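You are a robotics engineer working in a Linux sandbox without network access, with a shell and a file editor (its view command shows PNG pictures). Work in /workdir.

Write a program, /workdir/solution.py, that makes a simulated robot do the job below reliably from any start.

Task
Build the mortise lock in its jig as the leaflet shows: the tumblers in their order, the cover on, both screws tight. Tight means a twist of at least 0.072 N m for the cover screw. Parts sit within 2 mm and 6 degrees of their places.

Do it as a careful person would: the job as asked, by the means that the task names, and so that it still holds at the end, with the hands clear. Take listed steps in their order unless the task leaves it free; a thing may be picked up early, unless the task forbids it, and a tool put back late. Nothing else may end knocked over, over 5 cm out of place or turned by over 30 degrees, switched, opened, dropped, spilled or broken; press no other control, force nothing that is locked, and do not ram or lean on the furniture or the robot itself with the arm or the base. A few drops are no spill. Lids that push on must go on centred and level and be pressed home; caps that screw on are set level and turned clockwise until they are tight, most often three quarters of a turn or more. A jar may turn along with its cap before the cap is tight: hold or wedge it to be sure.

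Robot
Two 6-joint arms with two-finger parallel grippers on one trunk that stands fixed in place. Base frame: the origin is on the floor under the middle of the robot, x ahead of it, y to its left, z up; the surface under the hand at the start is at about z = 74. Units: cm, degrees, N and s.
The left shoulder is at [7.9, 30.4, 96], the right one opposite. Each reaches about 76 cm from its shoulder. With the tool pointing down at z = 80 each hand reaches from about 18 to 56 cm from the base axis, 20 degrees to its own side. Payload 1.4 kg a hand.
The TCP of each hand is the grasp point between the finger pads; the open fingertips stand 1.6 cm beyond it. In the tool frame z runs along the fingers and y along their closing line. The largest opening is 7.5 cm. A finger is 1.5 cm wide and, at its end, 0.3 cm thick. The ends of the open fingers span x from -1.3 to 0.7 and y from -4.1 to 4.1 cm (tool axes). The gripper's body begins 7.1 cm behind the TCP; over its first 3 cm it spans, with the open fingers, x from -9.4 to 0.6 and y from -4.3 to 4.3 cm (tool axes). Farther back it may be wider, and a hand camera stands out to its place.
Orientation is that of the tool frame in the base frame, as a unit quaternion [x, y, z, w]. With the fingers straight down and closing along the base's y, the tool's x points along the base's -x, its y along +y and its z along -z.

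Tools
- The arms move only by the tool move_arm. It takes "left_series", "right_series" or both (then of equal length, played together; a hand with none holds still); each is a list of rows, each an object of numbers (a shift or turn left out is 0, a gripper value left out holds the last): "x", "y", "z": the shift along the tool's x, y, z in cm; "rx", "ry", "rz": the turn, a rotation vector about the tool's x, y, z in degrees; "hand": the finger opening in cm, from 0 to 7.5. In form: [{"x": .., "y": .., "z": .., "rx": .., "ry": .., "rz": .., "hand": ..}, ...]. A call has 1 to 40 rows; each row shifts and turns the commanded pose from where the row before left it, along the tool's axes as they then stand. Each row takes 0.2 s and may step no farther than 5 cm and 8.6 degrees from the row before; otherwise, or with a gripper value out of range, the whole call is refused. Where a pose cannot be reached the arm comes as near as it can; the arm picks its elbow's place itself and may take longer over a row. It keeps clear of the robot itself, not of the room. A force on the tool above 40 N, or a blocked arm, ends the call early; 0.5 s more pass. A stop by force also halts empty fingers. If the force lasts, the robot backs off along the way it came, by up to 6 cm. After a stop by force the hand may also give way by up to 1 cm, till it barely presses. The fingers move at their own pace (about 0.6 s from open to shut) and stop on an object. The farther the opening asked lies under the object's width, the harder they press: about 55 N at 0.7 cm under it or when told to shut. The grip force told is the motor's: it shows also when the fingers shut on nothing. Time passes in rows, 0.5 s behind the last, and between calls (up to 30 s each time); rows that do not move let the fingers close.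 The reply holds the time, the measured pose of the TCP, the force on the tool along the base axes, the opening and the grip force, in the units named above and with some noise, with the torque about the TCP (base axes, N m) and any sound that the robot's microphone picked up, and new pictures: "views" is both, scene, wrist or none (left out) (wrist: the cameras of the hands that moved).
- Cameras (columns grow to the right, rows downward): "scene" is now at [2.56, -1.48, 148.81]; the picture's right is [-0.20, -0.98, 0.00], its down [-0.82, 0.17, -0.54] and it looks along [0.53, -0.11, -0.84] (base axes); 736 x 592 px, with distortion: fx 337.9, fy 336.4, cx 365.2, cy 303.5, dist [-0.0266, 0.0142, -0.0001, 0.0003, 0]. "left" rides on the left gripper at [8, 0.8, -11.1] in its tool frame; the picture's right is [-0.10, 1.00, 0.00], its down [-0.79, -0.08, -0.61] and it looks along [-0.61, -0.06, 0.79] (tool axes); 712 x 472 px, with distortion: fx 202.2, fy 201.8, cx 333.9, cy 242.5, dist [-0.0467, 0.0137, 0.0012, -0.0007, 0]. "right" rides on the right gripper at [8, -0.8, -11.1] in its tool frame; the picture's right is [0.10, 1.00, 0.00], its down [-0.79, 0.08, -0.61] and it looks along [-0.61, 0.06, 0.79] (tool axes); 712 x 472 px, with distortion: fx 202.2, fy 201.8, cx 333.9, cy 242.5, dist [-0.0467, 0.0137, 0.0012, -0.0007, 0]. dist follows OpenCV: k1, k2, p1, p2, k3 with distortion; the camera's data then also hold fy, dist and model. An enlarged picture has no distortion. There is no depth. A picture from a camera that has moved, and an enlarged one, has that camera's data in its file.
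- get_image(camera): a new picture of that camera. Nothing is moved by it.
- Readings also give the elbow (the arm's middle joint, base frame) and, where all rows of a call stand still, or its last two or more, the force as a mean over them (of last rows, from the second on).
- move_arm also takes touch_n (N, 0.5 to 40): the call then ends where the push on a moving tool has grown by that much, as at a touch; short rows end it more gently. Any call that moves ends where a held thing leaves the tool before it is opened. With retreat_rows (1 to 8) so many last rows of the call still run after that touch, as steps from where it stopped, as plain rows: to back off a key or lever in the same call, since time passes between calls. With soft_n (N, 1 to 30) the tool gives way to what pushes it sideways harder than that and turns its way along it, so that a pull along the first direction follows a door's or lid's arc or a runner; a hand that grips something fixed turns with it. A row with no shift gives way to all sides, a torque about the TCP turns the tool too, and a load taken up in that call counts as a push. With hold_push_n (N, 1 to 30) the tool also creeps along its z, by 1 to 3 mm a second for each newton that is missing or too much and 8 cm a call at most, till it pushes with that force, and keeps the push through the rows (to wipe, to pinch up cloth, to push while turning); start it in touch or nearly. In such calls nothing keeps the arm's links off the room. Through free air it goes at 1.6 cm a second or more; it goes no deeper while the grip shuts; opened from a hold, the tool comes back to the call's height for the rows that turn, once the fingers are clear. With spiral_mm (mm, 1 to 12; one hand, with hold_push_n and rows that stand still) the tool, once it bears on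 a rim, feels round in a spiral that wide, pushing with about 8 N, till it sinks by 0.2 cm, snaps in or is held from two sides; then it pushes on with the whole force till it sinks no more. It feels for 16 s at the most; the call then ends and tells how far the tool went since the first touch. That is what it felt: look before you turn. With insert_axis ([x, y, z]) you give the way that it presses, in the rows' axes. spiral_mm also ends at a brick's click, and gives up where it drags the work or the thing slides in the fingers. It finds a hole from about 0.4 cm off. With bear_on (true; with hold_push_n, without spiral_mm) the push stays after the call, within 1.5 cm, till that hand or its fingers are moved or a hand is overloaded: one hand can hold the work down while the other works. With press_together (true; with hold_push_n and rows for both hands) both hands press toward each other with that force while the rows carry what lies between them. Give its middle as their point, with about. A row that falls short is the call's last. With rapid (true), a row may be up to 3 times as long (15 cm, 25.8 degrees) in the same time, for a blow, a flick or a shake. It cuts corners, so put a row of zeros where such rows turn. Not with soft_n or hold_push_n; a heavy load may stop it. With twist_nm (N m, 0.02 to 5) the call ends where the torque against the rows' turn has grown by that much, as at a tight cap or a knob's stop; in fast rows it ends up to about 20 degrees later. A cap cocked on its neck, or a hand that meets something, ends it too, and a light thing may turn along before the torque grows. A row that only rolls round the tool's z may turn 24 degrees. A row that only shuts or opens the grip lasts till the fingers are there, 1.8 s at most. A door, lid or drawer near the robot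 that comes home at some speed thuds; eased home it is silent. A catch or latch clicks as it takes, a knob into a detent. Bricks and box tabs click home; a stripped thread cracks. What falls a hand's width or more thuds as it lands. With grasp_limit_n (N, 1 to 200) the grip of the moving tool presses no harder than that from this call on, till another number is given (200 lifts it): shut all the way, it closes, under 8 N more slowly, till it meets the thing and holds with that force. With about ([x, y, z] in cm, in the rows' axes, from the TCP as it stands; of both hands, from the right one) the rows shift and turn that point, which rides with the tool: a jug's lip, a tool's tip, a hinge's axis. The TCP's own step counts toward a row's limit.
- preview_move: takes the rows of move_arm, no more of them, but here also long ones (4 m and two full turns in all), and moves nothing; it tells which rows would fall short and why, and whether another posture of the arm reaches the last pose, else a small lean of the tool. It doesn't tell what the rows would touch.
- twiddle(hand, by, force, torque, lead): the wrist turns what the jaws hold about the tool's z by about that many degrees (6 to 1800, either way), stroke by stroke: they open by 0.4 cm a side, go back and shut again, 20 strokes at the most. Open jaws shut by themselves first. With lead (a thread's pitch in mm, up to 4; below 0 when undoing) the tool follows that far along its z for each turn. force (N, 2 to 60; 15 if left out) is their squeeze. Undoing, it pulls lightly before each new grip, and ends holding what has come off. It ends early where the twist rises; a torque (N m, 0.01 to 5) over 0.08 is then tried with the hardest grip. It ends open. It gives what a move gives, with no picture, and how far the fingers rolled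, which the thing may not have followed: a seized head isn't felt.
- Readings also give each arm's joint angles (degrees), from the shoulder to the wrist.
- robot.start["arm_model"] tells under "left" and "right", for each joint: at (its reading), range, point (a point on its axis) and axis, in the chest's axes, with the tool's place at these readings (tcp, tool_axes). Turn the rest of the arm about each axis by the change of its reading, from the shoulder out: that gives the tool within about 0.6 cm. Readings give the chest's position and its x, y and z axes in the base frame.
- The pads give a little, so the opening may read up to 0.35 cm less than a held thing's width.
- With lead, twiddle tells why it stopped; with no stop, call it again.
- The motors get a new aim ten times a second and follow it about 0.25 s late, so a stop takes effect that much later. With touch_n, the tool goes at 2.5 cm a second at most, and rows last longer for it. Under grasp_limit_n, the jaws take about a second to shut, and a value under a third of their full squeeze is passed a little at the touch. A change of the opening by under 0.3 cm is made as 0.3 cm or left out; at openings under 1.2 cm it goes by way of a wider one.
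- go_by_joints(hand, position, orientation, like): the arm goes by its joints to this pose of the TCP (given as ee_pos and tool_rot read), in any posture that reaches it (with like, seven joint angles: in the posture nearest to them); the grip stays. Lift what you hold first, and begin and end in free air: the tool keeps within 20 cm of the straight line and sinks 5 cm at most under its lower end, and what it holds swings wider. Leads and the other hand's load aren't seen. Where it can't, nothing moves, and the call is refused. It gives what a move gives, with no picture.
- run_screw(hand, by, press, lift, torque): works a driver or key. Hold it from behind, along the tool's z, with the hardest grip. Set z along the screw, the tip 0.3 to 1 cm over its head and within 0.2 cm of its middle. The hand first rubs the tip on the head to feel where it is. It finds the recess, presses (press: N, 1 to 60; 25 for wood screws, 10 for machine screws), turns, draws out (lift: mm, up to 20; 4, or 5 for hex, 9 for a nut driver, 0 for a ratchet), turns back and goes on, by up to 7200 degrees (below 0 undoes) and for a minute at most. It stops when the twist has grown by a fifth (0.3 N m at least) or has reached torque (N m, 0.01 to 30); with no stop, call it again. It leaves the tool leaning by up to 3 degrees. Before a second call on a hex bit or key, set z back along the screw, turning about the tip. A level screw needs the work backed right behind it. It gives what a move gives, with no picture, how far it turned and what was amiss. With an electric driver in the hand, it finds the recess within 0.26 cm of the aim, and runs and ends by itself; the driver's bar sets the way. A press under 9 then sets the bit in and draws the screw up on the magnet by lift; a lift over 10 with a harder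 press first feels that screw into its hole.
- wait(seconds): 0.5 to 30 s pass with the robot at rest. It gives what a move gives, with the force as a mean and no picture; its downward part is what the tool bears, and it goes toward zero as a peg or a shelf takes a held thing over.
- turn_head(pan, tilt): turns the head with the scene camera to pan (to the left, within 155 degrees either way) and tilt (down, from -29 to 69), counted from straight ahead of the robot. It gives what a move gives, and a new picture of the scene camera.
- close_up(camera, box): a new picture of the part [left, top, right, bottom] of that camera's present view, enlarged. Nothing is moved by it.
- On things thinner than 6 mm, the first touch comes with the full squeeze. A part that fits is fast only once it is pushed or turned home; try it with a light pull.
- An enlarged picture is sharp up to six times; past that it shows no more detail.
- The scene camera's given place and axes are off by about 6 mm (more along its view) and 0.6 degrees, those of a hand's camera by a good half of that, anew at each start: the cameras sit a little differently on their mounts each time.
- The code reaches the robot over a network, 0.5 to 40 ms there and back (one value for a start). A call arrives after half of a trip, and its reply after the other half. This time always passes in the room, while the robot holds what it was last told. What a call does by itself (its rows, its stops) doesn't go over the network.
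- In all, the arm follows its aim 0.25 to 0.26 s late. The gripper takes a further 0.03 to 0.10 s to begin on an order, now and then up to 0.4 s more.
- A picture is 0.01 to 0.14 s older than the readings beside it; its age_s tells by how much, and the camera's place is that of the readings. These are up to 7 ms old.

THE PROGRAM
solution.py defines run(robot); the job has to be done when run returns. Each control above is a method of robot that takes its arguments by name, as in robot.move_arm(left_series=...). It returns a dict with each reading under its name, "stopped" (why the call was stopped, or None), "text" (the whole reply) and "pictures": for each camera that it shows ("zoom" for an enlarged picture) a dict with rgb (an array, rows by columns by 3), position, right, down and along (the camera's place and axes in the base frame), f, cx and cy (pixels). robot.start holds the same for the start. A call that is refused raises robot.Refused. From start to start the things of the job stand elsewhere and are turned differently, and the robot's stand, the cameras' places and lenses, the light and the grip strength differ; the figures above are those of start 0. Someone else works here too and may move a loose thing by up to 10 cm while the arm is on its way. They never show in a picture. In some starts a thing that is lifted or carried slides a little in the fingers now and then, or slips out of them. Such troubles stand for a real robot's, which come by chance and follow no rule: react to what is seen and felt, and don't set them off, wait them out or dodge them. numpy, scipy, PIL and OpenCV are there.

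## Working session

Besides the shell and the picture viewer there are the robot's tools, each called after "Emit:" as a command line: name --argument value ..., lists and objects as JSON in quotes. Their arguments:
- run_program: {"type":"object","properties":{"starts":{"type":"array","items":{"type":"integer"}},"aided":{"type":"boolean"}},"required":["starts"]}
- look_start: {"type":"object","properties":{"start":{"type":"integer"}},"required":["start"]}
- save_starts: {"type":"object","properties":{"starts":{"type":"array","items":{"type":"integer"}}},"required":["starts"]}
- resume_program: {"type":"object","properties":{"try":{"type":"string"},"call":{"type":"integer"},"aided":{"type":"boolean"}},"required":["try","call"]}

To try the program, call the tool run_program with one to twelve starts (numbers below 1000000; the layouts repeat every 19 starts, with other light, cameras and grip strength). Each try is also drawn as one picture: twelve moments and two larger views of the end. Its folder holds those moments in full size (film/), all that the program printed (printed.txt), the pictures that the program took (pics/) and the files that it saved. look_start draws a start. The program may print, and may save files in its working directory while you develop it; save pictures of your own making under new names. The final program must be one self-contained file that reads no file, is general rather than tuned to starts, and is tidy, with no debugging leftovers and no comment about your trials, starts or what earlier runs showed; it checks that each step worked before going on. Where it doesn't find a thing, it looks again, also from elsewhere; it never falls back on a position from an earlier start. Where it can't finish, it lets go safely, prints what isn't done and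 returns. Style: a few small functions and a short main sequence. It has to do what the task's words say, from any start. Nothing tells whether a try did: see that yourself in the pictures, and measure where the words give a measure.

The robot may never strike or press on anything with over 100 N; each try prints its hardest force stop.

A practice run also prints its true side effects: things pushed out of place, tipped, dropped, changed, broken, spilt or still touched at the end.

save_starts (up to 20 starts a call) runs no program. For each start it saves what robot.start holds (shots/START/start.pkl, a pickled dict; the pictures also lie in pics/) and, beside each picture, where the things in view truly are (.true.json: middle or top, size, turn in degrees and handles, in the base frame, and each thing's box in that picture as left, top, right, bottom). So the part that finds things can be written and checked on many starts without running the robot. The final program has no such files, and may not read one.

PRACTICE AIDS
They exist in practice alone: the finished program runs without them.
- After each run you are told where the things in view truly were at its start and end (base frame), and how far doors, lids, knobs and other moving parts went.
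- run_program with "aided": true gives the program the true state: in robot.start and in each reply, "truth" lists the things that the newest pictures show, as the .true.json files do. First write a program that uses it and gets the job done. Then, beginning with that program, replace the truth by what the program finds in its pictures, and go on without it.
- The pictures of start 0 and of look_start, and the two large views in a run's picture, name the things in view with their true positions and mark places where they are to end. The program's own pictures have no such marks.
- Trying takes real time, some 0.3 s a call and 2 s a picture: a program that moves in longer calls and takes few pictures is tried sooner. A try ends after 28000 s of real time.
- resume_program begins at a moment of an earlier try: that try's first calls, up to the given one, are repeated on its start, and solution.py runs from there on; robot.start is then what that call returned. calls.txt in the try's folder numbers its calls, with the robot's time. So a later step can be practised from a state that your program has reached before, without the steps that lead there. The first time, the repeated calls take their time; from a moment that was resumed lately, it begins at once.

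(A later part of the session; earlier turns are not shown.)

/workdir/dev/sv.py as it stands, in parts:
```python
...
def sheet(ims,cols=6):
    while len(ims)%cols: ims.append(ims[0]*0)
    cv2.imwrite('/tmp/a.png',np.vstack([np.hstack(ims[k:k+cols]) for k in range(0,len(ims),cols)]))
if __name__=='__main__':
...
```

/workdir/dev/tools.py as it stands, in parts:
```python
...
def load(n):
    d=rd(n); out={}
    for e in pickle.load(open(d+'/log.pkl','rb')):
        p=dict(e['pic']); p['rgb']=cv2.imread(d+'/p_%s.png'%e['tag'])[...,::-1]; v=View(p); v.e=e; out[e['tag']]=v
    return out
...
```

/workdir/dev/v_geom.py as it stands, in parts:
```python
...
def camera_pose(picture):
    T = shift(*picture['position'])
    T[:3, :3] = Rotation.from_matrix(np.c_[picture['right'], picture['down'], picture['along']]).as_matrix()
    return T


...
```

Emit:
run_program --starts '[240,241,242,243,244,245,246,247,248,249,250,251]'

```text
start 240: the program ran to its end; ended at 1147 s after 641 calls; force stops 0; side effects: none; picture: runs/077_start240/film.png
truly, at the start (base frame, cm): latch bolt middle [32.8, 10.2, 75.1], turned -133.0 degrees; bolt spring middle [48.3, 16.0, 75.1], turned -91.0 degrees; spindle follower middle [65.8, -0.4, 75.1], turned -33.0 degrees; return rocker middle [50.3, 21.0, 75.2], turned -143.0 degrees; throw cam middle [60.4, 34.7, 74.7], turned 116.0 degrees; clutch motor middle [54.6, 26.1, 75.0], turned 100.0 degrees; deadbolt middle [50.4, -28.5, 75.2], turned 115.0 degrees; brass tumbler middle [38.7, -36.5, 75.4], turned -90.0 degrees; black tumbler middle [38.7, -42.0, 75.4], turned -90.0 degrees; steel tumbler middle [38.7, -31.0, 75.4], turned -90.0 degrees; bolt switch middle [29.3, -33.0, 74.7], turned -110.0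 degrees; mortise cover middle [36.8, -17.7, 76.0], turned 98.0 degrees; cover screw middle [47.6, -36.3, 74.8], turned 93.0 degrees; cover screw middle [34.7, -52.1, 74.4], turned -148.0 degrees; cover plate rest middle [36.3, -9.5, 74.7], turned -81.0 degrees; bolt parts board middle [43.0, -38.0, 74.8], turned -90.0 degrees
truly, at the end (base frame, cm): latch bolt middle [48.0, -4.2, 75.8], turned -90.0 degrees; bolt spring middle [53.5, -4.1, 75.7], turned -90.0 degrees; spindle follower middle [51.5, -7.2, 75.9], turned -90.0 degrees; return rocker middle [53.9, -10.1, 75.8], turned -90.0 degrees; throw cam middle [48.1, -11.5, 75.8], turned -87.0 degrees; deadbolt middle [48.8, -14.6, 75.8], turned -90.0 degrees; steel tumbler middle [50.8, -14.6, 76.1], turned -90.0 degrees; mortise cover middle [50.5, -10.0, 77.4], turned -90.0 degrees; cover screw middle [54.3, -17.8, 76.4], turned 43.0 degrees
truly, parts that move: way bar (green end pushed in: it drives in; red: o slides from -5 (shut) to 5 (open) mm: 5 at the start, 5 to 5 on the way, 5 at the end; electric cross screwdriver shaft turns from 0 (shut) to 360 (open) degrees: 0 at the start, 0 to 0 on the way, 0 at the end
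The lock is built.

start 241: the program ran to its end; ended at 3025 s after 910 calls; force stops 0; side effects: mortise follower on the floor; picture: runs/077_start241/film.png
truly, at the start (base frame, cm): latch bolt middle [58.6, 17.1, 75.1], turned -104.0 degrees; bolt spring middle [50.3, 18.6, 75.1], turned -84.0 degrees; spindle follower middle [37.0, 19.5, 75.6], turned 150.0 degrees; return rocker middle [46.5, 30.4, 75.2], turned -129.0 degrees; throw cam middle [63.4, 29.0, 74.7], turned 19.0 degrees; clutch motor middle [46.4, 23.9, 75.2], turned -177.0 degrees; deadbolt middle [53.7, -34.9, 75.2], turned -117.0 degrees; brass tumbler middle [43.4, -37.1, 75.4], turned -95.0 degrees; black tumbler middle [42.9, -42.6, 75.4], turned -95.0 degrees; steel tumbler middle [43.9, -31.6, 75.4], turned -95.0 degrees; bolt switch middle [41.2, -58.0, 74.7], turned -94.0 degrees; mortise cover middle [39.8, -7.0, 76.2], turned -85.0 degrees; cover screw middle [41.8, -19.3, 74.3], turned -12.0 degrees; cover screw middle [48.6, -43.9, 74.9], turned 4.0 degrees; cover plate rest middle [39.7, -7.0, 74.7], turned -85.0 degrees; latch parts board middle [45.6, 20.6, 74.5], turned -84.0 degrees
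truly, at the end (base frame, cm): latch bolt middle [53.0, -4.2, 75.8], turned -90.0 degrees; bolt spring middle [58.4, -4.1, 75.7], turned -90.0 degrees; spindle follower middle [43.5, 56.4, 0.8], turned -143.0 degrees; return rocker middle [46.4, 30.5, 75.2], turned -129.0 degrees; throw cam middle [63.4, 29.0, 74.7], turned 19.0 degrees; clutch motor middle [52.8, -7.8, 75.7], turned -90.0 degrees; deadbolt middle [53.7, -34.9, 75.2], turned -117.0 degrees; brass tumbler middle [43.4, -37.1, 75.4], turned -95.0 degrees; black tumbler middle [42.9, -42.6, 75.4], turned -95.0 degrees; steel tumbler middle [43.9, -31.6, 75.4], turned -95.0 degrees; bolt switch middle [54.3, -17.4, 75.7], turned -91.0 degrees; mortise cover middle [39.8, -7.0, 76.2], turned -85.0 degrees; cover screw middle [41.8, -19.3, 74.3], turned -12.0 degrees; cover screw middle [48.6, -43.9, 74.9], turned 4.0 degrees
truly, parts that move: way bar (green end pushed in: it drives in; red: o slides from -5 (shut) to 5 (open) mm: 5 at the start, 5 to 5 on the way, 5 at the end
Setback: the fingers did not close on the follower
Setback: the follower is not where it was
Setback: the follower is not to be seen
Setback: the follower is not to be seen
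Setback: the follower is not to be seen
Setback: the follower is not to be seen
Setback: the follower is not to be seen
Setback: the follower is not to be seen
Setback: the follower is not to be seen
Setback: the follower is not to be seen
Setback: the follower is not to be seen
Setback: the follower is not to be seen
Giving up: the follower is not to be seen
Not done: fit the follower, fit the cam, fit the rocker, fit the deadbolt, fit the brass tumbler, fit the black tumbler, fit the steel tumbler, fit the cover, fit the left screw, fit the right screw, tighten the left screw, tighten the right screw

start 242: the program ran to its end; ended at 1244 s after 746 calls; force stops 0; side effects: none; picture: runs/077_start242/film.png
truly, at the start (base frame, cm): latch bolt middle [49.6, 5.5, 75.2], turned -108.0 degrees; bolt spring middle [47.1, 14.6, 75.1], turned -91.0 degrees; spindle follower middle [50.6, 34.5, 75.1], turned -64.0 degrees; return rocker middle [40.5, 12.8, 75.2], turned 113.0 degrees; throw cam middle [41.5, 17.9, 75.3], turned -129.0 degrees; clutch motor middle [34.4, 2.6, 74.7], turned 52.0 degrees; deadbolt middle [38.6, -57.7, 74.8], turned 64.0 degrees; brass tumbler middle [40.3, -34.7, 75.4], turned -96.0 degrees; black tumbler middle [39.7, -40.1, 75.4], turned -96.0 degrees; steel tumbler middle [40.9, -29.2, 75.4], turned -96.0 degrees; bolt switch middle [51.5, -30.6, 75.2], turned -140.0 degrees; mortise cover middle [36.9, -10.1, 76.2], turned -89.0 degrees; cover screw middle [29.4, -19.4, 74.3], turned -74.0 degrees; cover screw middle [50.7, -37.2, 74.9], turned -165.0 degrees; cover plate rest middle [36.8, -10.1, 74.7], turned -89.0 degrees; bolt parts board middle [44.4, -36.6, 74.8], turned -96.0 degrees
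truly, at the end (base frame, cm): latch bolt middle [48.0, -4.2, 75.8], turned -89.0 degrees; spindle follower middle [51.5, -7.2, 75.9], turned -91.0 degrees; return rocker middle [53.8, -10.1, 75.8], turned -89.0 degrees; throw cam middle [48.0, -11.5, 75.8], turned -90.0 degrees; clutch motor middle [47.8, -7.8, 75.7], turned -89.0 degrees; deadbolt middle [49.0, -14.5, 75.8], turned -90.0 degrees; brass tumbler middle [50.8, -14.5, 75.5], turned -92.0 degrees; black tumbler middle [50.8, -14.6, 75.8], turned -91.0 degrees; steel tumbler middle [50.8, -14.6, 76.1], turned -89.0 degrees; bolt switch middle [49.2, -17.4, 75.7], turned -90.0 degrees; mortise cover middle [50.5, -10.0, 77.4], turned -90.0 degrees; cover screw middle [46.7, -2.1, 76.4], turned 31.0 degrees; cover screw middle [54.3, -17.8, 76.4], turned 72.0 degrees
truly, parts that move: way bar (green end pushed in: it drives in; red: o slides from -5 (shut) to 5 (open) mm: 5 at the start, 5 to 5 on the way, 5 at the end; electric cross screwdriver shaft turns from 0 (shut) to 360 (open) degrees: 0 at the start, 0 to 0 on the way, 0 at the end
Setback: the motor does not go in
The lock is built.

start 243: the program ran to its end; ended at 1244 s after 763 calls; force stops 0; side effects: none; picture: runs/077_start243/film.png
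truly, at the start (base frame, cm): latch bolt middle [43.6, 29.9, 75.2], turned -49.0 degrees; bolt spring middle [53.0, 19.7, 75.1], turned -84.0 degrees; spindle follower middle [29.1, 27.2, 75.1], turned 75.0 degrees; return rocker middle [54.7, -2.9, 74.7], turned -16.0 degrees; throw cam middle [54.3, 14.7, 75.2], turned -143.0 degrees; clutch motor middle [56.7, 3.0, 74.7], turned 63.0 degrees; deadbolt middle [50.0, -33.7, 75.2], turned -177.0 degrees; brass tumbler middle [40.3, -37.9, 75.4], turned -87.0 degrees; black tumbler middle [40.6, -43.4, 75.4], turned -87.0 degrees; steel tumbler middle [40.1, -32.4, 75.4], turned -87.0 degrees; bolt switch middle [48.4, -41.0, 75.2], turned -85.0 degrees; mortise cover middle [33.0, -8.5, 76.2], turned -95.0 degrees; cover screw middle [38.3, -55.2, 74.3], turned 91.0 degrees; cover plate rest middle [30.7, -10.2, 74.7], turned -94.0 degrees; bolt parts board middle [44.7, -39.2, 74.8], turned -87.0 degrees; mortise case middle [45.3, -10.0, 76.0], turned -90.0 degrees
truly, at the end (base frame, cm): latch bolt middle [43.0, -4.3, 75.8], turned -90.0 degrees; spindle follower middle [46.5, -7.3, 75.9], turned -91.0 degrees; return rocker middle [48.8, -10.1, 75.8], turned -90.0 degrees; deadbolt middle [44.0, -14.7, 75.8], turned -90.0 degrees; brass tumbler middle [45.8, -14.6, 75.5], turned -90.0 degrees; black tumbler middle [45.8, -14.7, 75.8], turned -89.0 degrees; steel tumbler middle [45.8, -14.7, 76.1], turned -89.0 degrees; bolt switch middle [44.2, -17.5, 75.7], turned -90.0 degrees; mortise cover middle [45.5, -10.1, 77.4], turned -90.0 degrees
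truly, parts that move: way bar (green end pushed in: it drives in; red: o slides from -5 (shut) to 5 (open) mm: 5 at the start, 5 to 5 on the way, 5 at the end; electric cross screwdriver shaft turns from 0 (shut) to 360 (open) degrees: 0 at the start, -4665.6 to 0 on the way, -4665.6 at the end
Setback: the rocker does not go in
Setback: the right arm was stopped: stopped in row 4 (right hand): the held thing left the tool; the commanded pose is now the measured one
The cover has slipped out.
The lock is built.

start 244: the program ran to its end; ended at 1076 s after 611 calls; force stops 0; side effects: none; picture: runs/077_start244/film.png
truly, at the start (base frame, cm): latch bolt middle [35.8, 38.6, 74.8], turned -97.0 degrees; bolt spring middle [55.5, 19.2, 75.1], turned -91.0 degrees; spindle follower middle [38.8, 10.5, 75.1], turned -91.0 degrees; return rocker middle [46.7, 20.2, 75.2], turned 131.0 degrees; throw cam middle [36.0, 18.8, 74.7], turned 169.0 degrees; clutch motor middle [51.5, 21.7, 75.2], turned 95.0 degrees; deadbolt middle [47.8, -25.9, 75.2], turned 110.0 degrees; brass tumbler middle [37.1, -34.1, 75.4], turned -94.0 degrees; black tumbler middle [36.7, -39.5, 75.4], turned -94.0 degrees; steel tumbler middle [37.5, -28.6, 75.4], turned -94.0 degrees; bolt switch middle [38.0, -17.0, 74.7], turned 49.0 degrees; mortise cover middle [36.5, -5.0, 76.2], turned -90.0 degrees; cover screw middle [29.5, -41.6, 74.3], turned 107.0 degrees; cover screw middle [28.2, -36.2, 74.3], turned -96.0 degrees; cover plate rest middle [36.5, -5.0, 74.7], turned -90.0 degrees; bolt parts board middle [41.3, -35.9, 74.8], turned -94.0 degrees
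truly, at the end (base frame, cm): latch bolt middle [48.1, 0.8, 75.8], turned -90.0 degrees; spindle follower middle [51.5, -2.2, 75.9], turned -91.0 degrees; return rocker middle [53.9, -5.1, 75.8], turned -90.0 degrees; throw cam middle [48.1, -6.5, 75.8], turned -93.0 degrees; deadbolt middle [48.9, -9.6, 75.8], turned -90.0 degrees; brass tumbler middle [50.8, -9.6, 75.5], turned -90.0 degrees; steel tumbler middle [50.8, -9.6, 76.1], turned -90.0 degrees; bolt switch middle [49.3, -12.4, 75.7], turned -90.0 degrees; mortise cover middle [50.5, -5.0, 77.4], turned -90.0 degrees
truly, parts that move: electric cross screwdriver shaft turns from 0 (shut) to 360 (open) degrees: 0 at the start, 0 to 0 on the way, 0 at the end; way bar (green end pushed in: it drives in; red: o slides from -5 (shut) to 5 (open) mm: 5 at the start, 5 to 5 on the way, 5 at the end
Setback: the fingers did not close on the spring
The lock is built.

start 245: the program ran to its end; ended at 1644 s after 999 calls; force stops 0; side effects: none; picture: runs/077_start245/film.png
truly, at the start (base frame, cm): latch bolt middle [49.4, 39.9, 75.2], turned -54.0 degrees; bolt spring middle [48.0, 30.1, 75.1], turned -90.0 degrees; spindle follower middle [60.1, 24.2, 75.1], turned -55.0 degrees; return rocker middle [30.7, 30.5, 74.7], turned 155.0 degrees; throw cam middle [45.9, 51.6, 74.7], turned -129.0 degrees; clutch motor middle [53.8, 33.6, 75.1], turned 117.0 degrees; deadbolt middle [29.6, -22.2, 74.8], turned -178.0 degrees; brass tumbler middle [38.7, -21.5, 75.4], turned -90.0 degrees; black tumbler middle [38.7, -27.0, 75.4], turned -90.0 degrees; steel tumbler middle [38.7, -16.0, 75.4], turned -90.0 degrees; bolt switch middle [58.2, -29.0, 74.7], turned -109.0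 degrees; mortise cover middle [32.8, 9.0, 75.9], turned 106.0 degrees; cover screw middle [50.6, -16.5, 74.9], turned -135.0 degrees; cover screw middle [35.3, -44.4, 74.3], turned -133.0 degrees; cover plate rest middle [36.8, 1.3, 74.7], turned -76.0 degrees; latch parts board middle [43.5, 32.5, 74.5], turned -90.0 degrees
truly, at the end (base frame, cm): latch bolt middle [48.0, 10.8, 75.8], turned -90.0 degrees; bolt spring middle [53.7, 10.7, 75.7], turned -91.0 degrees; spindle follower middle [51.5, 7.8, 75.9], turned -91.0 degrees; return rocker middle [53.8, 4.9, 75.8], turned -89.0 degrees; throw cam middle [48.0, 3.5, 75.8], turned -90.0 degrees; clutch motor middle [47.7, 7.2, 75.7], turned -91.0 degrees; deadbolt middle [48.8, 0.4, 75.8], turned -90.0 degrees; brass tumbler middle [50.8, 0.3, 75.5], turned -89.0 degrees; black tumbler middle [50.8, 0.3, 75.8], turned -88.0 degrees; steel tumbler middle [50.8, 0.3, 76.1], turned -88.0 degrees; bolt switch middle [49.2, -2.4, 75.7], turned -90.0 degrees; mortise cover middle [50.5, 5.0, 77.4], turned -90.0 degrees; cover screw middle [54.3, -2.8, 76.4], turned -167.0 degrees
truly, parts that move: way bar (green end pushed in: it drives in; red: o slides from -5 (shut) to 5 (open) mm: 5 at the start, 5 to 5 on the way, 5 at the end
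Setback: the motor is not where it was
Setback: the cam does not go in
Setback: the cover sits badly in the fingers
Setback: the right screw does not go in
The lock is built.

start 246: the program ran to its end; ended at 1382 s after 801 calls; force stops 0; side effects: none; picture: runs/077_start246/film.png
truly, at the start (base frame, cm): latch bolt middle [48.0, 38.3, 75.1], turned -37.0 degrees; bolt spring middle [49.7, 23.0, 75.1], turned -95.0 degrees; spindle follower middle [61.5, 18.9, 75.1], turned 166.0 degrees; return rocker middle [39.7, 32.0, 75.2], turned -58.0 degrees; throw cam middle [61.1, 11.4, 74.7], turned 71.0 degrees; clutch motor middle [56.5, 32.1, 75.0], turned -11.0 degrees; deadbolt middle [59.2, -32.5, 75.2], turned -27.0 degrees; brass tumbler middle [46.7, -33.4, 75.4], turned -103.0 degrees; black tumbler middle [45.5, -38.8, 75.4], turned -103.0 degrees; steel tumbler middle [47.9, -28.1, 75.4], turned -103.0 degrees; bolt switch middle [42.8, -19.8, 74.7], turned 147.0 degrees; mortise cover middle [40.5, -7.8, 76.2], turned 96.0 degrees; cover screw middle [33.0, -23.5, 74.3], turned -138.0 degrees; cover screw middle [35.0, -39.6, 74.3], turned -154.0 degrees; cover plate rest middle [40.1, -6.0, 74.7], turned -87.0 degrees; mortise case middle [55.3, -5.0, 76.0], turned -90.0 degrees
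truly, at the end (base frame, cm): latch bolt middle [53.2, 0.8, 75.8], turned -90.0 degrees; bolt spring middle [58.7, 0.8, 75.7], turned -90.0 degrees; spindle follower middle [56.6, -2.2, 75.9], turned -91.0 degrees; return rocker middle [58.9, -5.1, 75.8], turned -90.0 degrees; throw cam middle [53.1, -6.5, 75.8], turned -92.0 degrees; deadbolt middle [54.0, -9.6, 75.8], turned -90.0 degrees; brass tumbler middle [55.9, -9.6, 75.5], turned -89.0 degrees; black tumbler middle [55.8, -9.6, 75.8], turned -89.0 degrees; steel tumbler middle [55.8, -9.6, 76.1], turned -90.0 degrees; bolt switch middle [54.3, -12.4, 75.7], turned -91.0 degrees; mortise cover middle [55.5, -5.0, 77.4], turned -91.0 degrees; cover screw middle [59.3, -12.8, 76.4], turned 108.0 degrees; cover screw middle [51.7, 2.9, 76.4], turned 111.0 degrees
truly, parts that move: way bar (green end pushed in: it drives in; red: o slides from -5 (shut) to 5 (open) mm: 5 at the start, 5 to 5 on the way, 5 at the end
Setback: the left screw does not go in
The lock is built.

start 247: the program ran to its end; ended at 1279 s after 701 calls; force stops 0; side effects: none; picture: runs/077_start247/film.png
truly, at the start (base frame, cm): latch bolt middle [51.6, 31.4, 74.8], turned -113.0 degrees; bolt spring middle [43.0, 10.1, 75.1], turned -90.0 degrees; spindle follower middle [32.8, 8.9, 75.6], turned 60.0 degrees; return rocker middle [50.9, 7.3, 74.7], turned 31.0 degrees; throw cam middle [38.7, 6.2, 75.2], turned -104.0 degrees; clutch motor middle [33.7, -2.1, 74.7], turned 178.0 degrees; deadbolt middle [51.2, -64.0, 74.8], turned -40.0 degrees; brass tumbler middle [33.0, -39.8, 75.4], turned -92.0 degrees; black tumbler middle [32.8, -45.3, 75.4], turned -92.0 degrees; steel tumbler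 middle [33.2, -34.3, 75.4], turned -92.0 degrees; bolt switch middle [29.7, -57.1, 74.7], turned -27.0 degrees; mortise cover middle [29.0, -20.2, 76.1], turned 73.0 degrees; cover screw middle [26.8, -37.0, 74.6], turned -178.0 degrees; cover screw middle [45.1, -39.7, 74.8], turned -82.0 degrees; cover plate rest middle [31.9, -13.0, 74.7], turned -92.0 degrees; bolt parts board middle [37.2, -41.5, 74.8], turned -92.0 degrees
truly, at the end (base frame, cm): latch bolt middle [43.0, -9.2, 75.8], turned -89.0 degrees; bolt spring middle [48.5, -9.3, 75.7], turned -90.0 degrees; spindle follower middle [46.5, -12.2, 75.9], turned -91.0 degrees; return rocker middle [48.8, -15.1, 75.8], turned -90.0 degrees; throw cam middle [43.0, -16.5, 75.8], turned -91.0 degrees; clutch motor middle [42.8, -12.8, 75.7], turned -90.0 degrees; deadbolt middle [44.0, -19.6, 75.8], turned -90.0 degrees; brass tumbler middle [45.8, -19.6, 75.5], turned -91.0 degrees; steel tumbler middle [45.8, -19.6, 76.1], turned -90.0 degrees; mortise cover middle [45.5, -15.0, 77.4], turned -90.0 degrees; cover screw middle [49.3, -22.8, 76.4], turned 140.0 degrees; bolt parts board middle [37.2, -41.5, 74.8], turned -92.0 degrees
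truly, parts that move: way bar (green end pushed in: it drives in; red: o slides from -5 (shut) to 5 (open) mm: 5 at the start, 5 to 5 on the way, 5 at the end; electric cross screwdriver shaft turns from 0 (shut) to 360 (open) degrees: 0 at the start, 0 to 0 on the way, 0 at the end
The lock is built.

start 248: the program ran to its end; ended at 1266 s after 682 calls; force stops 0; side effects: none; picture: runs/077_start248/film.png
truly, at the start (base frame, cm): latch bolt middle [48.7, 18.3, 74.8], turned -23.0 degrees; bolt spring middle [38.0, 20.1, 75.1], turned -90.0 degrees; spindle follower middle [19.9, 17.3, 75.1], turned 12.0 degrees; return rocker middle [27.7, 37.3, 74.7], turned 41.0 degrees; throw cam middle [40.2, 26.3, 75.2], turned -89.0 degrees; clutch motor middle [34.2, 16.3, 75.2], turned -132.0 degrees; deadbolt middle [38.5, -27.8, 75.2], turned 180.0 degrees; brass tumbler middle [28.7, -31.5, 75.4], turned -90.0 degrees; black tumbler middle [28.7, -37.0, 75.4], turned -90.0 degrees; steel tumbler middle [28.7, -26.0, 75.5], turned -90.0 degrees; bolt switch middle [19.3, -36.7, 74.7], turned -123.0 degrees; mortise cover middle [25.6, -16.8, 76.2], turned 112.0 degrees; cover screw middle [29.0, -41.4, 74.9], turned -76.0 degrees; cover screw middle [44.9, -23.7, 74.3], turned -163.0 degrees; cover plate rest middle [26.5, -5.0, 74.7], turned -90.0 degrees; bolt parts board middle [33.0, -33.0, 74.8], turned -90.0 degrees
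truly, at the end (base frame, cm): latch bolt middle [38.1, 0.9, 75.8], turned -90.0 degrees; bolt spring middle [43.6, 0.7, 75.6], turned -90.0 degrees; spindle follower middle [41.5, -2.1, 75.9], turned -91.0 degrees; return rocker middle [43.9, -5.1, 75.8], turned -89.0 degrees; throw cam middle [38.1, -6.4, 75.8], turned -90.0 degrees; clutch motor middle [37.8, -2.7, 75.7], turned -89.0 degrees; deadbolt middle [38.9, -9.6, 75.8], turned -90.0 degrees; brass tumbler middle [40.9, -9.5, 75.5], turned -91.0 degrees; black tumbler middle [40.9, -9.5, 75.8], turned -91.0 degrees; steel tumbler middle [40.9, -9.5, 76.1], turned -92.0 degrees; bolt switch middle [39.3, -12.4, 75.7], turned -90.0 degrees; mortise cover middle [40.5, -5.0, 77.4], turned -90.0 degrees; cover screw middle [36.7, 2.9, 76.4], turned 40.0 degrees; cover screw middle [44.3, -12.8, 76.4], turned 18.0 degrees; bolt parts board middle [33.1, -33.1, 74.8], turned -90.0 degrees
truly, parts that move: way bar (green end pushed in: it drives in; red: o slides from -5 (shut) to 5 (open) mm: 5 at the start, 5 to 5 on the way, 5 at the end; electric cross screwdriver shaft turns from 0 (shut) to 360 (open) degrees: 0 at the start, 0 to 0 on the way, 0 at the end
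The lock is built.

start 249: the program ran to its end; ended at 1514 s after 866 calls; force stops 0; side effects: none; picture: runs/077_start249/film.png
truly, at the start (base frame, cm): latch bolt middle [60.7, 17.6, 75.2], turned 1.0 degrees; bolt spring middle [55.0, 22.2, 75.1], turned -83.0 degrees; spindle follower middle [44.4, 5.0, 75.1], turned 41.0 degrees; return rocker middle [53.9, 30.4, 75.2], turned -171.0 degrees; throw cam middle [34.2, 26.2, 74.7], turned -21.0 degrees; clutch motor middle [35.6, 19.4, 74.7], turned 64.0 degrees; deadbolt middle [56.3, -27.8, 75.2], turned 42.0 degrees; brass tumbler middle [45.8, -33.5, 75.4], turned -86.0 degrees; black tumbler middle [46.2, -39.0, 75.4], turned -86.0 degrees; steel tumbler middle [45.4, -28.0, 75.4], turned -86.0 degrees; bolt switch middle [36.5, -42.3, 74.7], turned 22.0 degrees; mortise cover middle [39.0, -9.9, 76.2], turned 99.0 degrees; cover plate rest middle [39.1, -8.6, 74.7], turned -88.0 degrees; bolt parts board middle [50.2, -34.7, 74.8], turned -86.0 degrees; latch parts board middle [50.3, 24.0, 74.5], turned -83.0 degrees; mortise case middle [55.3, -5.0, 76.0], turned -90.0 degrees
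truly, at the end (base frame, cm): latch bolt middle [53.0, 0.8, 75.8], turned -90.0 degrees; spindle follower middle [56.5, -2.2, 75.9], turned -90.0 degrees; throw cam middle [53.1, -6.5, 75.8], turned -90.0 degrees; clutch motor middle [52.8, -2.8, 75.7], turned -88.0 degrees; deadbolt middle [54.0, -9.6, 75.8], turned -90.0 degrees; brass tumbler middle [55.9, -9.6, 75.5], turned -90.0 degrees; black tumbler middle [55.9, -9.6, 75.8], turned -90.0 degrees; steel tumbler middle [55.9, -9.6, 76.1], turned -90.0 degrees; bolt switch middle [54.3, -12.4, 75.7], turned -88.0 degrees; mortise cover middle [55.5, -5.0, 77.4], turned -90.0 degrees
truly, parts that move: way bar (green end pushed in: it drives in; red: o slides from -5 (shut) to 5 (open) mm: 5 at the start, 5 to 5 on the way, 5 at the end; electric cross screwdriver shaft turns from 0 (shut) to 360 (open) degrees: 0 at the start, -4706.7 to 0 on the way, -4706.7 at the end
Setback: the left arm was stopped: stopped in row 3 (left hand): the arm was blocked; the commanded pose is now the measured one
Setback: the left arm was stopped: stopped in row 3 (left hand): the arm was blocked; the commanded pose is now the measured one
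Setback: the fingers did not close on the right screw
Setback: the right screw is not where it was
The lock is built.

start 250: the program ran to its end; ended at 1086 s after 619 calls; force stops 0; side effects: none; picture: runs/077_start250/film.png
truly, at the start (base frame, cm): latch bolt middle [35.6, 38.1, 74.8], turned -95.0 degrees; bolt spring middle [45.3, 19.8, 75.1], turned -89.0 degrees; spindle follower middle [42.4, 28.4, 75.6], turned -12.0 degrees; return rocker middle [42.6, 9.4, 74.6], turned -7.0 degrees; throw cam middle [37.5, 6.0, 74.7], turned 109.0 degrees; clutch motor middle [47.9, 38.1, 74.7], turned 1.0 degrees; deadbolt middle [47.4, -24.5, 75.2], turned 46.0 degrees; brass tumbler middle [35.7, -31.5, 75.4], turned -90.0 degrees; black tumbler middle [35.7, -37.0, 75.4], turned -90.0 degrees; steel tumbler middle [35.7, -26.0, 75.4], turned -90.0 degrees; bolt switch middle [43.9, -51.3, 74.7], turned -45.0 degrees; mortise cover middle [33.2, -12.6, 76.1], turned 65.0 degrees; cover screw middle [29.7, -28.4, 74.6], turned 134.0 degrees; cover screw middle [36.6, -50.7, 74.3], turned -23.0 degrees; cover plate rest middle [36.4, -5.6, 74.7], turned -105.0 degrees; bolt parts board middle [40.0, -33.0, 74.8], turned -90.0 degrees
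truly, at the end (base frame, cm): latch bolt middle [48.0, 0.8, 75.8], turned -89.0 degrees; bolt spring middle [53.5, 0.8, 75.6], turned -89.0 degrees; spindle follower middle [51.5, -2.2, 75.9], turned -91.0 degrees; return rocker middle [53.9, -5.1, 75.8], turned -89.0 degrees; throw cam middle [48.0, -6.6, 75.8], turned -90.0 degrees; clutch motor middle [47.8, -2.8, 75.7], turned -90.0 degrees; deadbolt middle [49.0, -9.6, 75.8], turned -90.0 degrees; brass tumbler middle [50.8, -9.6, 75.5], turned -91.0 degrees; black tumbler middle [50.8, -9.6, 75.8], turned -91.0 degrees; steel tumbler middle [50.8, -9.7, 76.1], turned -89.0 degrees; bolt switch middle [49.2, -12.4, 75.7], turned -89.0 degrees; mortise cover middle [50.5, -5.0, 77.4], turned -90.0 degrees; cover screw middle [46.7, 2.9, 76.4], turned 140.0 degrees; cover screw middle [54.3, -12.8, 76.4], turned 116.0 degrees
truly, parts that move: way bar (green end pushed in: it drives in; red: o slides from -5 (shut) to 5 (open) mm: 5 at the start, 5 to 5 on the way, 5 at the end
Setback: the left screw sits badly in the fingers
The lock is built.

start 251: the program ran to its end; ended at 1363 s after 694 calls; force stops 0; side effects: none; picture: runs/077_start251/film.png
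truly, at the start (base frame, cm): latch bolt middle [37.1, 40.4, 74.8], turned 39.0 degrees; bolt spring middle [48.0, 20.1, 75.1], turned -90.0 degrees; spindle follower middle [65.9, 6.4, 75.1], turned 168.0 degrees; return rocker middle [34.8, -17.8, 74.7], turned 54.0 degrees; throw cam middle [49.4, 23.6, 75.2], turned 164.0 degrees; clutch motor middle [40.6, -15.7, 74.7], turned 140.0 degrees; deadbolt middle [53.7, -31.3, 75.2], turned 1.0 degrees; brass tumbler middle [40.9, -34.2, 75.4], turned -89.0 degrees; black tumbler middle [41.0, -39.7, 75.4], turned -89.0 degrees; steel tumbler middle [40.8, -28.7, 75.4], turned -89.0 degrees; bolt switch middle [32.1, -32.0, 74.7], turned -131.0 degrees; mortise cover middle [35.3, 0.5, 76.2], turned -94.0 degrees; cover screw middle [38.2, -25.3, 74.9], turned -108.0 degrees; cover screw middle [28.4, -19.5, 74.3], turned -172.0 degrees; bolt parts board middle [45.3, -35.6, 74.8], turned -89.0 degrees; cover plate rest middle [36.5, -5.0, 74.7], turned -90.0 degrees
truly, at the end (base frame, cm): latch bolt middle [48.0, 0.7, 75.8], turned -90.0 degrees; bolt spring middle [53.7, 0.9, 75.6], turned -90.0 degrees; return rocker middle [53.8, -5.1, 75.8], turned -90.0 degrees; clutch motor middle [47.7, -2.9, 75.7], turned -90.0 degrees; deadbolt middle [49.0, -9.6, 75.8], turned -90.0 degrees; brass tumbler middle [50.8, -9.6, 75.5], turned -92.0 degrees; black tumbler middle [50.8, -9.6, 75.8], turned -92.0 degrees; steel tumbler middle [50.9, -9.7, 76.1], turned -90.0 degrees; mortise cover middle [50.5, -5.0, 77.4], turned -90.0 degrees; cover screw middle [46.7, 2.9, 76.4], turned -20.0 degrees; cover screw middle [54.3, -12.8, 76.4], turned 25.0 degrees
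truly, parts that move: way bar (green end pushed in: it drives in; red: o slides from -5 (shut) to 5 (open) mm: 5 at the start, 5 to 5 on the way, 5 at the end; electric cross screwdriver shaft turns from 0 (shut) to 360 (open) degrees: 0 at the start, -4759.3 to 0.2 on the way, -4759.3 at the end
Setback: the right screw does not sit right
The lock is built.
```

```bash
cd /workdir/runs/077_start241; ls; ls pics | wc -l; ls pics | sed -n '60,130p' | tr '\n' ' '; ls film; sed -n '150,215p' calls.txt | tr '\n' ';' | cut -c1-2500
```

```text
calls.txt
film
film.png
pics
printed.txt
solution.py
852
061_zoom.png 063_zoom.json 063_zoom.png 072_zoom.json 072_zoom.png 076_zoom.json 076_zoom.png 077_zoom.json 077_zoom.png 081_zoom.json 081_zoom.png 082_zoom.json 082_zoom.png 087_zoom.json 087_zoom.png 088_zoom.json 088_zoom.png 093_zoom.json 093_zoom.png 094_zoom.json 094_zoom.png 096_zoom.json 096_zoom.png 104_zoom.json 104_zoom.png 118_zoom.json 118_zoom.png 126_zoom.json 126_zoom.png 130_zoom.json 130_zoom.png 131_zoom.json 131_zoom.png 135_zoom.json 135_zoom.png 136_zoom.json 136_zoom.png 147_zoom.json 147_zoom.png 148_zoom.json 148_zoom.png 153_zoom.json 153_zoom.png 154_zoom.json 154_zoom.png 156_zoom.json 156_zoom.png 169_zoom.json 169_zoom.png 174_zoom.json 174_zoom.png 175_zoom.json 175_zoom.png 179_zoom.json 179_zoom.png 180_zoom.json 180_zoom.png 182_zoom.json 182_zoom.png 183_zoom.json 183_zoom.png 188_zoom.json 188_zoom.png 189_zoom.json 189_zoom.png 191_zoom.json 191_zoom.png 192_zoom.json 192_zoom.png 193_zoom.json 193_zoom.png 00_0s.png
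01_100s.png
02_174s.png
03_357s.png
04_556s.png
05_1012s.png
06_1215s.png
07_1527s.png
08_1870s.png
09_2391s.png
10_2687s.png
11_3025s.png
150 334.2 s close_up;151 334.3 s close_up;152 337.2 s move_arm;153 337.2 s close_up;154 337.4 s close_up;155 338.9 s move_arm;156 339.8 s move_arm;157 341.8 s move_arm;158 341.8 s close_up;159 342.0 s close_up;160 346.0 s move_arm;161 346.0 s close_up;162 346.2 s close_up;163 346.3 s close_up;164 346.3 s close_up;165 349.5 s move_arm;166 351.4 s move_arm;167 353.4 s move_arm;168 355.3 s move_arm;169 357.2 s move_arm;170 358.5 s move_arm;171 359.4 s move_arm;172 361.2 s move_arm;173 361.2 s close_up;174 365.8 s move_arm;175 367.4 s move_arm;176 369.3 s move_arm;177 370.0 s move_arm;178 370.9 s move_arm;179 372.6 s move_arm;180 381.4 s move_arm;181 382.3 s move_arm;182 385.2 s move_arm;183 385.3 s close_up;184 385.6 s close_up;185 385.7 s close_up;186 387.8 s move_arm;187 389.8 s move_arm;188 391.7 s move_arm;189 393.0 s move_arm;190 393.9 s move_arm;191 395.6 s move_arm;192 395.7 s close_up;193 401.8 s move_arm;194 409.1 s move_arm;195 409.1 s close_up;196 409.3 s close_up;197 411.5 s move_arm;198 413.4 s move_arm;199 415.4 s move_arm;200 415.4 s close_up;201 415.6 s close_up;202 417.9 s move_arm;203 419.8 s move_arm;204 421.7 s move_arm;205 423.7 s move_arm;206 425.6 s move_arm;207 428.1 s move_arm;208 428.1 s close_up;209 428.4 s close_up;210 429.5 s move_arm;211 430.4 s move_arm;212 432.1 s move_arm;213 434.5 s move_arm;214 434.6 s close_up;215 434.8 s close_up;
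```

```bash
cd /workdir/runs/077_start241; cat > /workdir/dev/pv.py <<'E'
#!/usr/bin/env python3
import sys,glob,cv2,numpy as np,json,os
d,a,b,cols=sys.argv[1],int(sys.argv[2]),int(sys.argv[3]),int(sys.argv[4])
fs=[f for f in sorted(glob.glob('/workdir/runs/%s/pics/*.png'%d),key=lambda f:int(os.path.basename(f).split('_')[0])) if a<=int(os.path.basename(f).split('_')[0])<=b]
ims=[]
for f in fs:
    im=cv2.resize(cv2.imread(f),(500,332),interpolation=cv2.INTER_AREA); j=json.load(open(f[:-3]+'json'))
    cv2.putText(im,os.path.basename(f)[:-4]+' '+str(np.round(j.get('position',[0]),0).astype(int)),(5,20),0,.6,(0,255,255),2); ims.append(im)
while len(ims)%cols: ims.append(ims[0]*0)
im=np.vstack([np.hstack(ims[k:k+cols]) for k in range(0,len(ims),cols)]); f=min(1,1600/im.shape[1])
cv2.imwrite('/tmp/a.png',cv2.resize(im,None,fx=f,fy=f,interpolation=cv2.INTER_AREA)); print(len(fs))
E
sed -n '215,275p' calls.txt | tr '\n' ';' | sed 's/move_arm/m/g;s/close_up/C/g'; ls pics/*.png | sed 's/.*\///;s/_zoom.png//' | awk '$1>180 && $1<290' | tr '\n' ' '; python3 /workdir/dev/pv.py 077_start241 190 262 5
```

```text
215 434.8 s C;216 446.8 s m;217 450.6 s m;218 450.6 s C;219 460.4 s m;220 462.4 s m;221 464.3 s m;222 465.4 s m;223 466.5 s m;224 467.7 s m;225 469.0 s m;226 469.7 s m;227 471.4 s m;228 474.8 s m;229 474.8 s C;230 491.7 s m;231 492.6 s m;232 500.9 s m;233 501.0 s C;234 505.8 s m;235 505.9 s C;236 509.7 s m;237 511.6 s m;238 513.6 s m;239 514.7 s m;240 515.8 s m;241 517.5 s m;242 517.5 s C;243 524.1 s m;244 525.4 s m;245 527.7 s m;246 528.4 s m;247 529.1 s m;248 530.8 s m;249 540.1 s m;250 541.0 s m;251 546.9 s m;252 546.9 s C;253 547.9 s C;254 554.8 s m;255 555.8 s turn_head;256 555.8 s C;257 555.8 s C;258 555.9 s C;259 555.9 s C;260 555.9 s C;261 555.9 s C;262 556.0 s C;263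 556.0 s C;264 556.0 s C;265 556.0 s C;266 568.2 s m;267 569.3 s m;268 577.5 s m;269 577.5 s C;270 577.7 s C;271 615.4 s m;272 617.0 s m;273 623.9 s m;274 623.9 s C;275 624.1 s C;182 183 188 189 191 192 193 194 204 215 216 217 224 228 229 233 234 242 243 248 249 253 265 270 272 279 18
```

View /tmp/a.png

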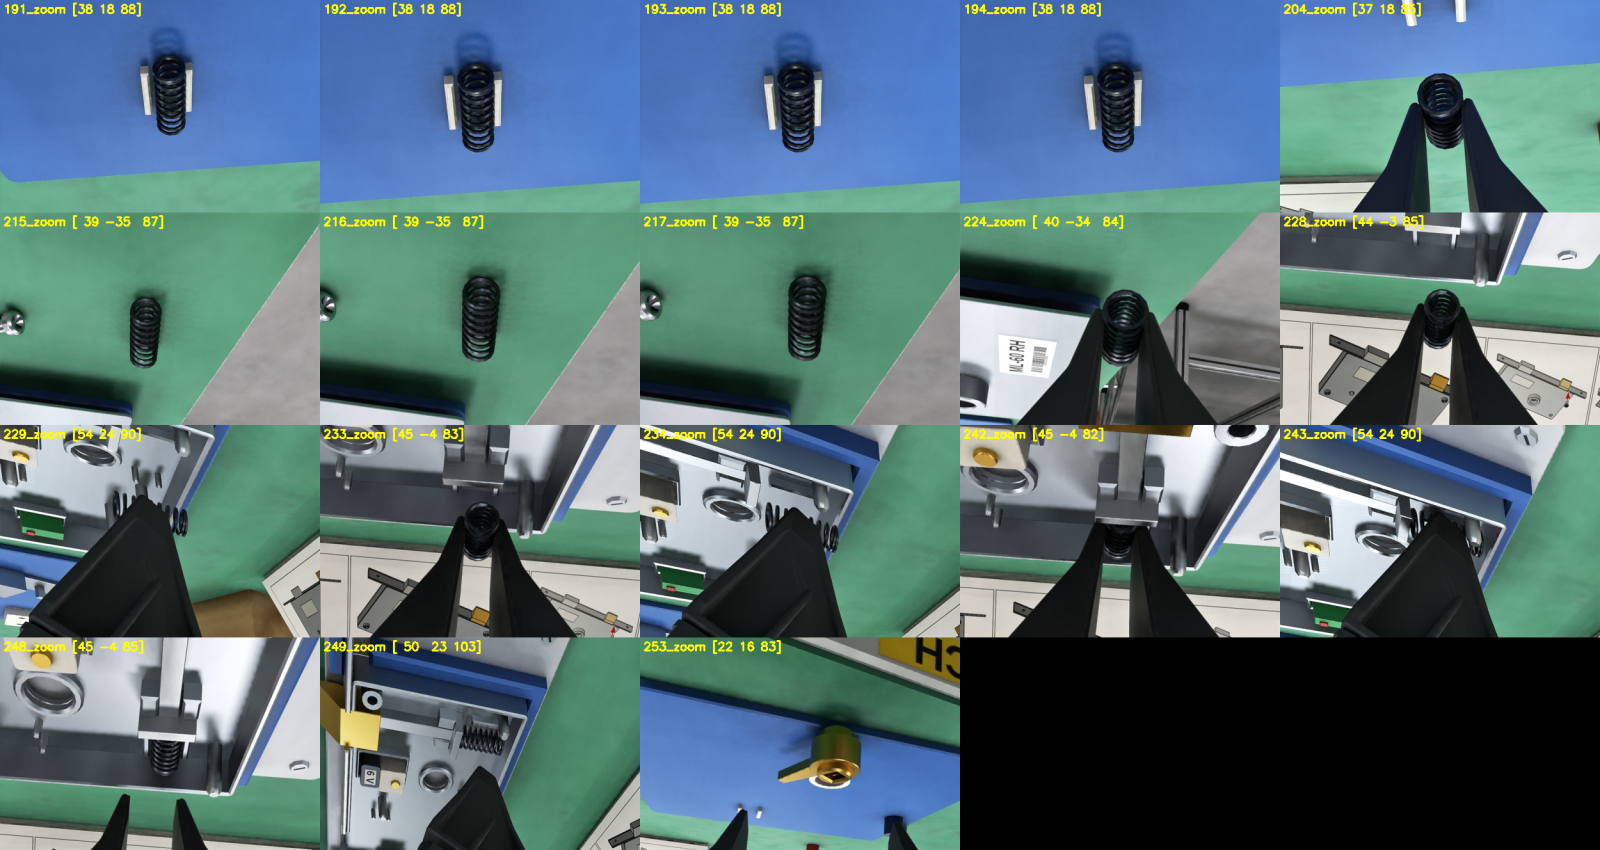

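```bash
cd /workdir/runs/077_start241; python3 /workdir/dev/pv.py 077_start241 253 305 4
```

```text
18
```

View /tmp/a.png

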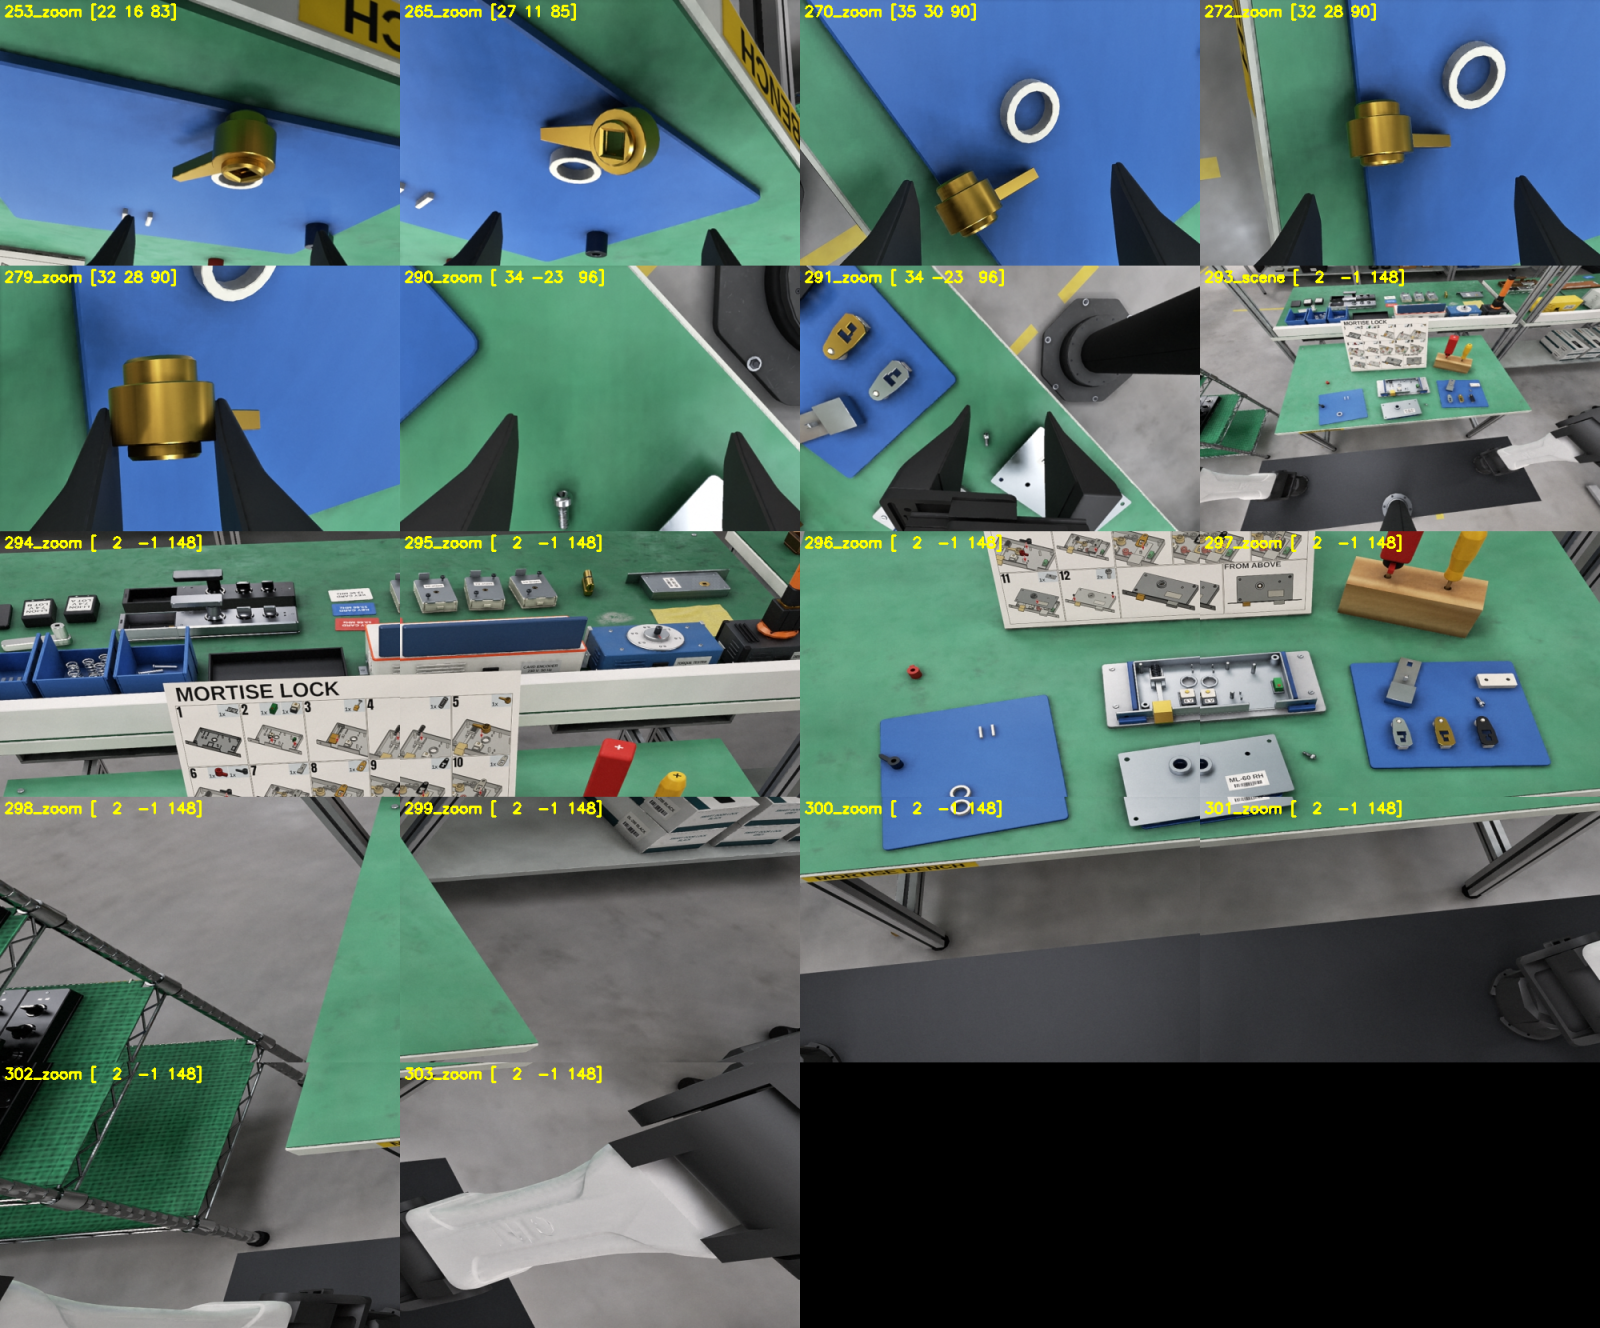

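```bash
cd /workdir/runs; python3 - <<'E'
import glob,cv2,numpy as np,os,json
ims=[]
for s in (240,242,243,244,245,246,247,248,249,250,251):
    d='077_start%d'%s
    fs=sorted(glob.glob(d+'/pics/*_zoom.png'),key=lambda f:int(os.path.basename(f).split('_')[0]))
    f=sorted(glob.glob(d+'/film/*.png'))[-1]
    im=cv2.imread(f); print(s,im.shape,end='; ')
    ims.append((s,im))
E
cp 077_start243/film.png /tmp/a.png; python3 -c "
import cv2; print(cv2.imread('/tmp/a.png').shape)"
```

```text
240 (400, 640, 3); 242 (400, 640, 3); 243 (400, 640, 3); 244 (400, 640, 3); 245 (400, 640, 3); 246 (400, 640, 3); 247 (400, 640, 3); 248 (400, 640, 3); 249 (400, 640, 3); 250 (400, 640, 3); 251 (400, 640, 3); (1000, 1280, 3)
```

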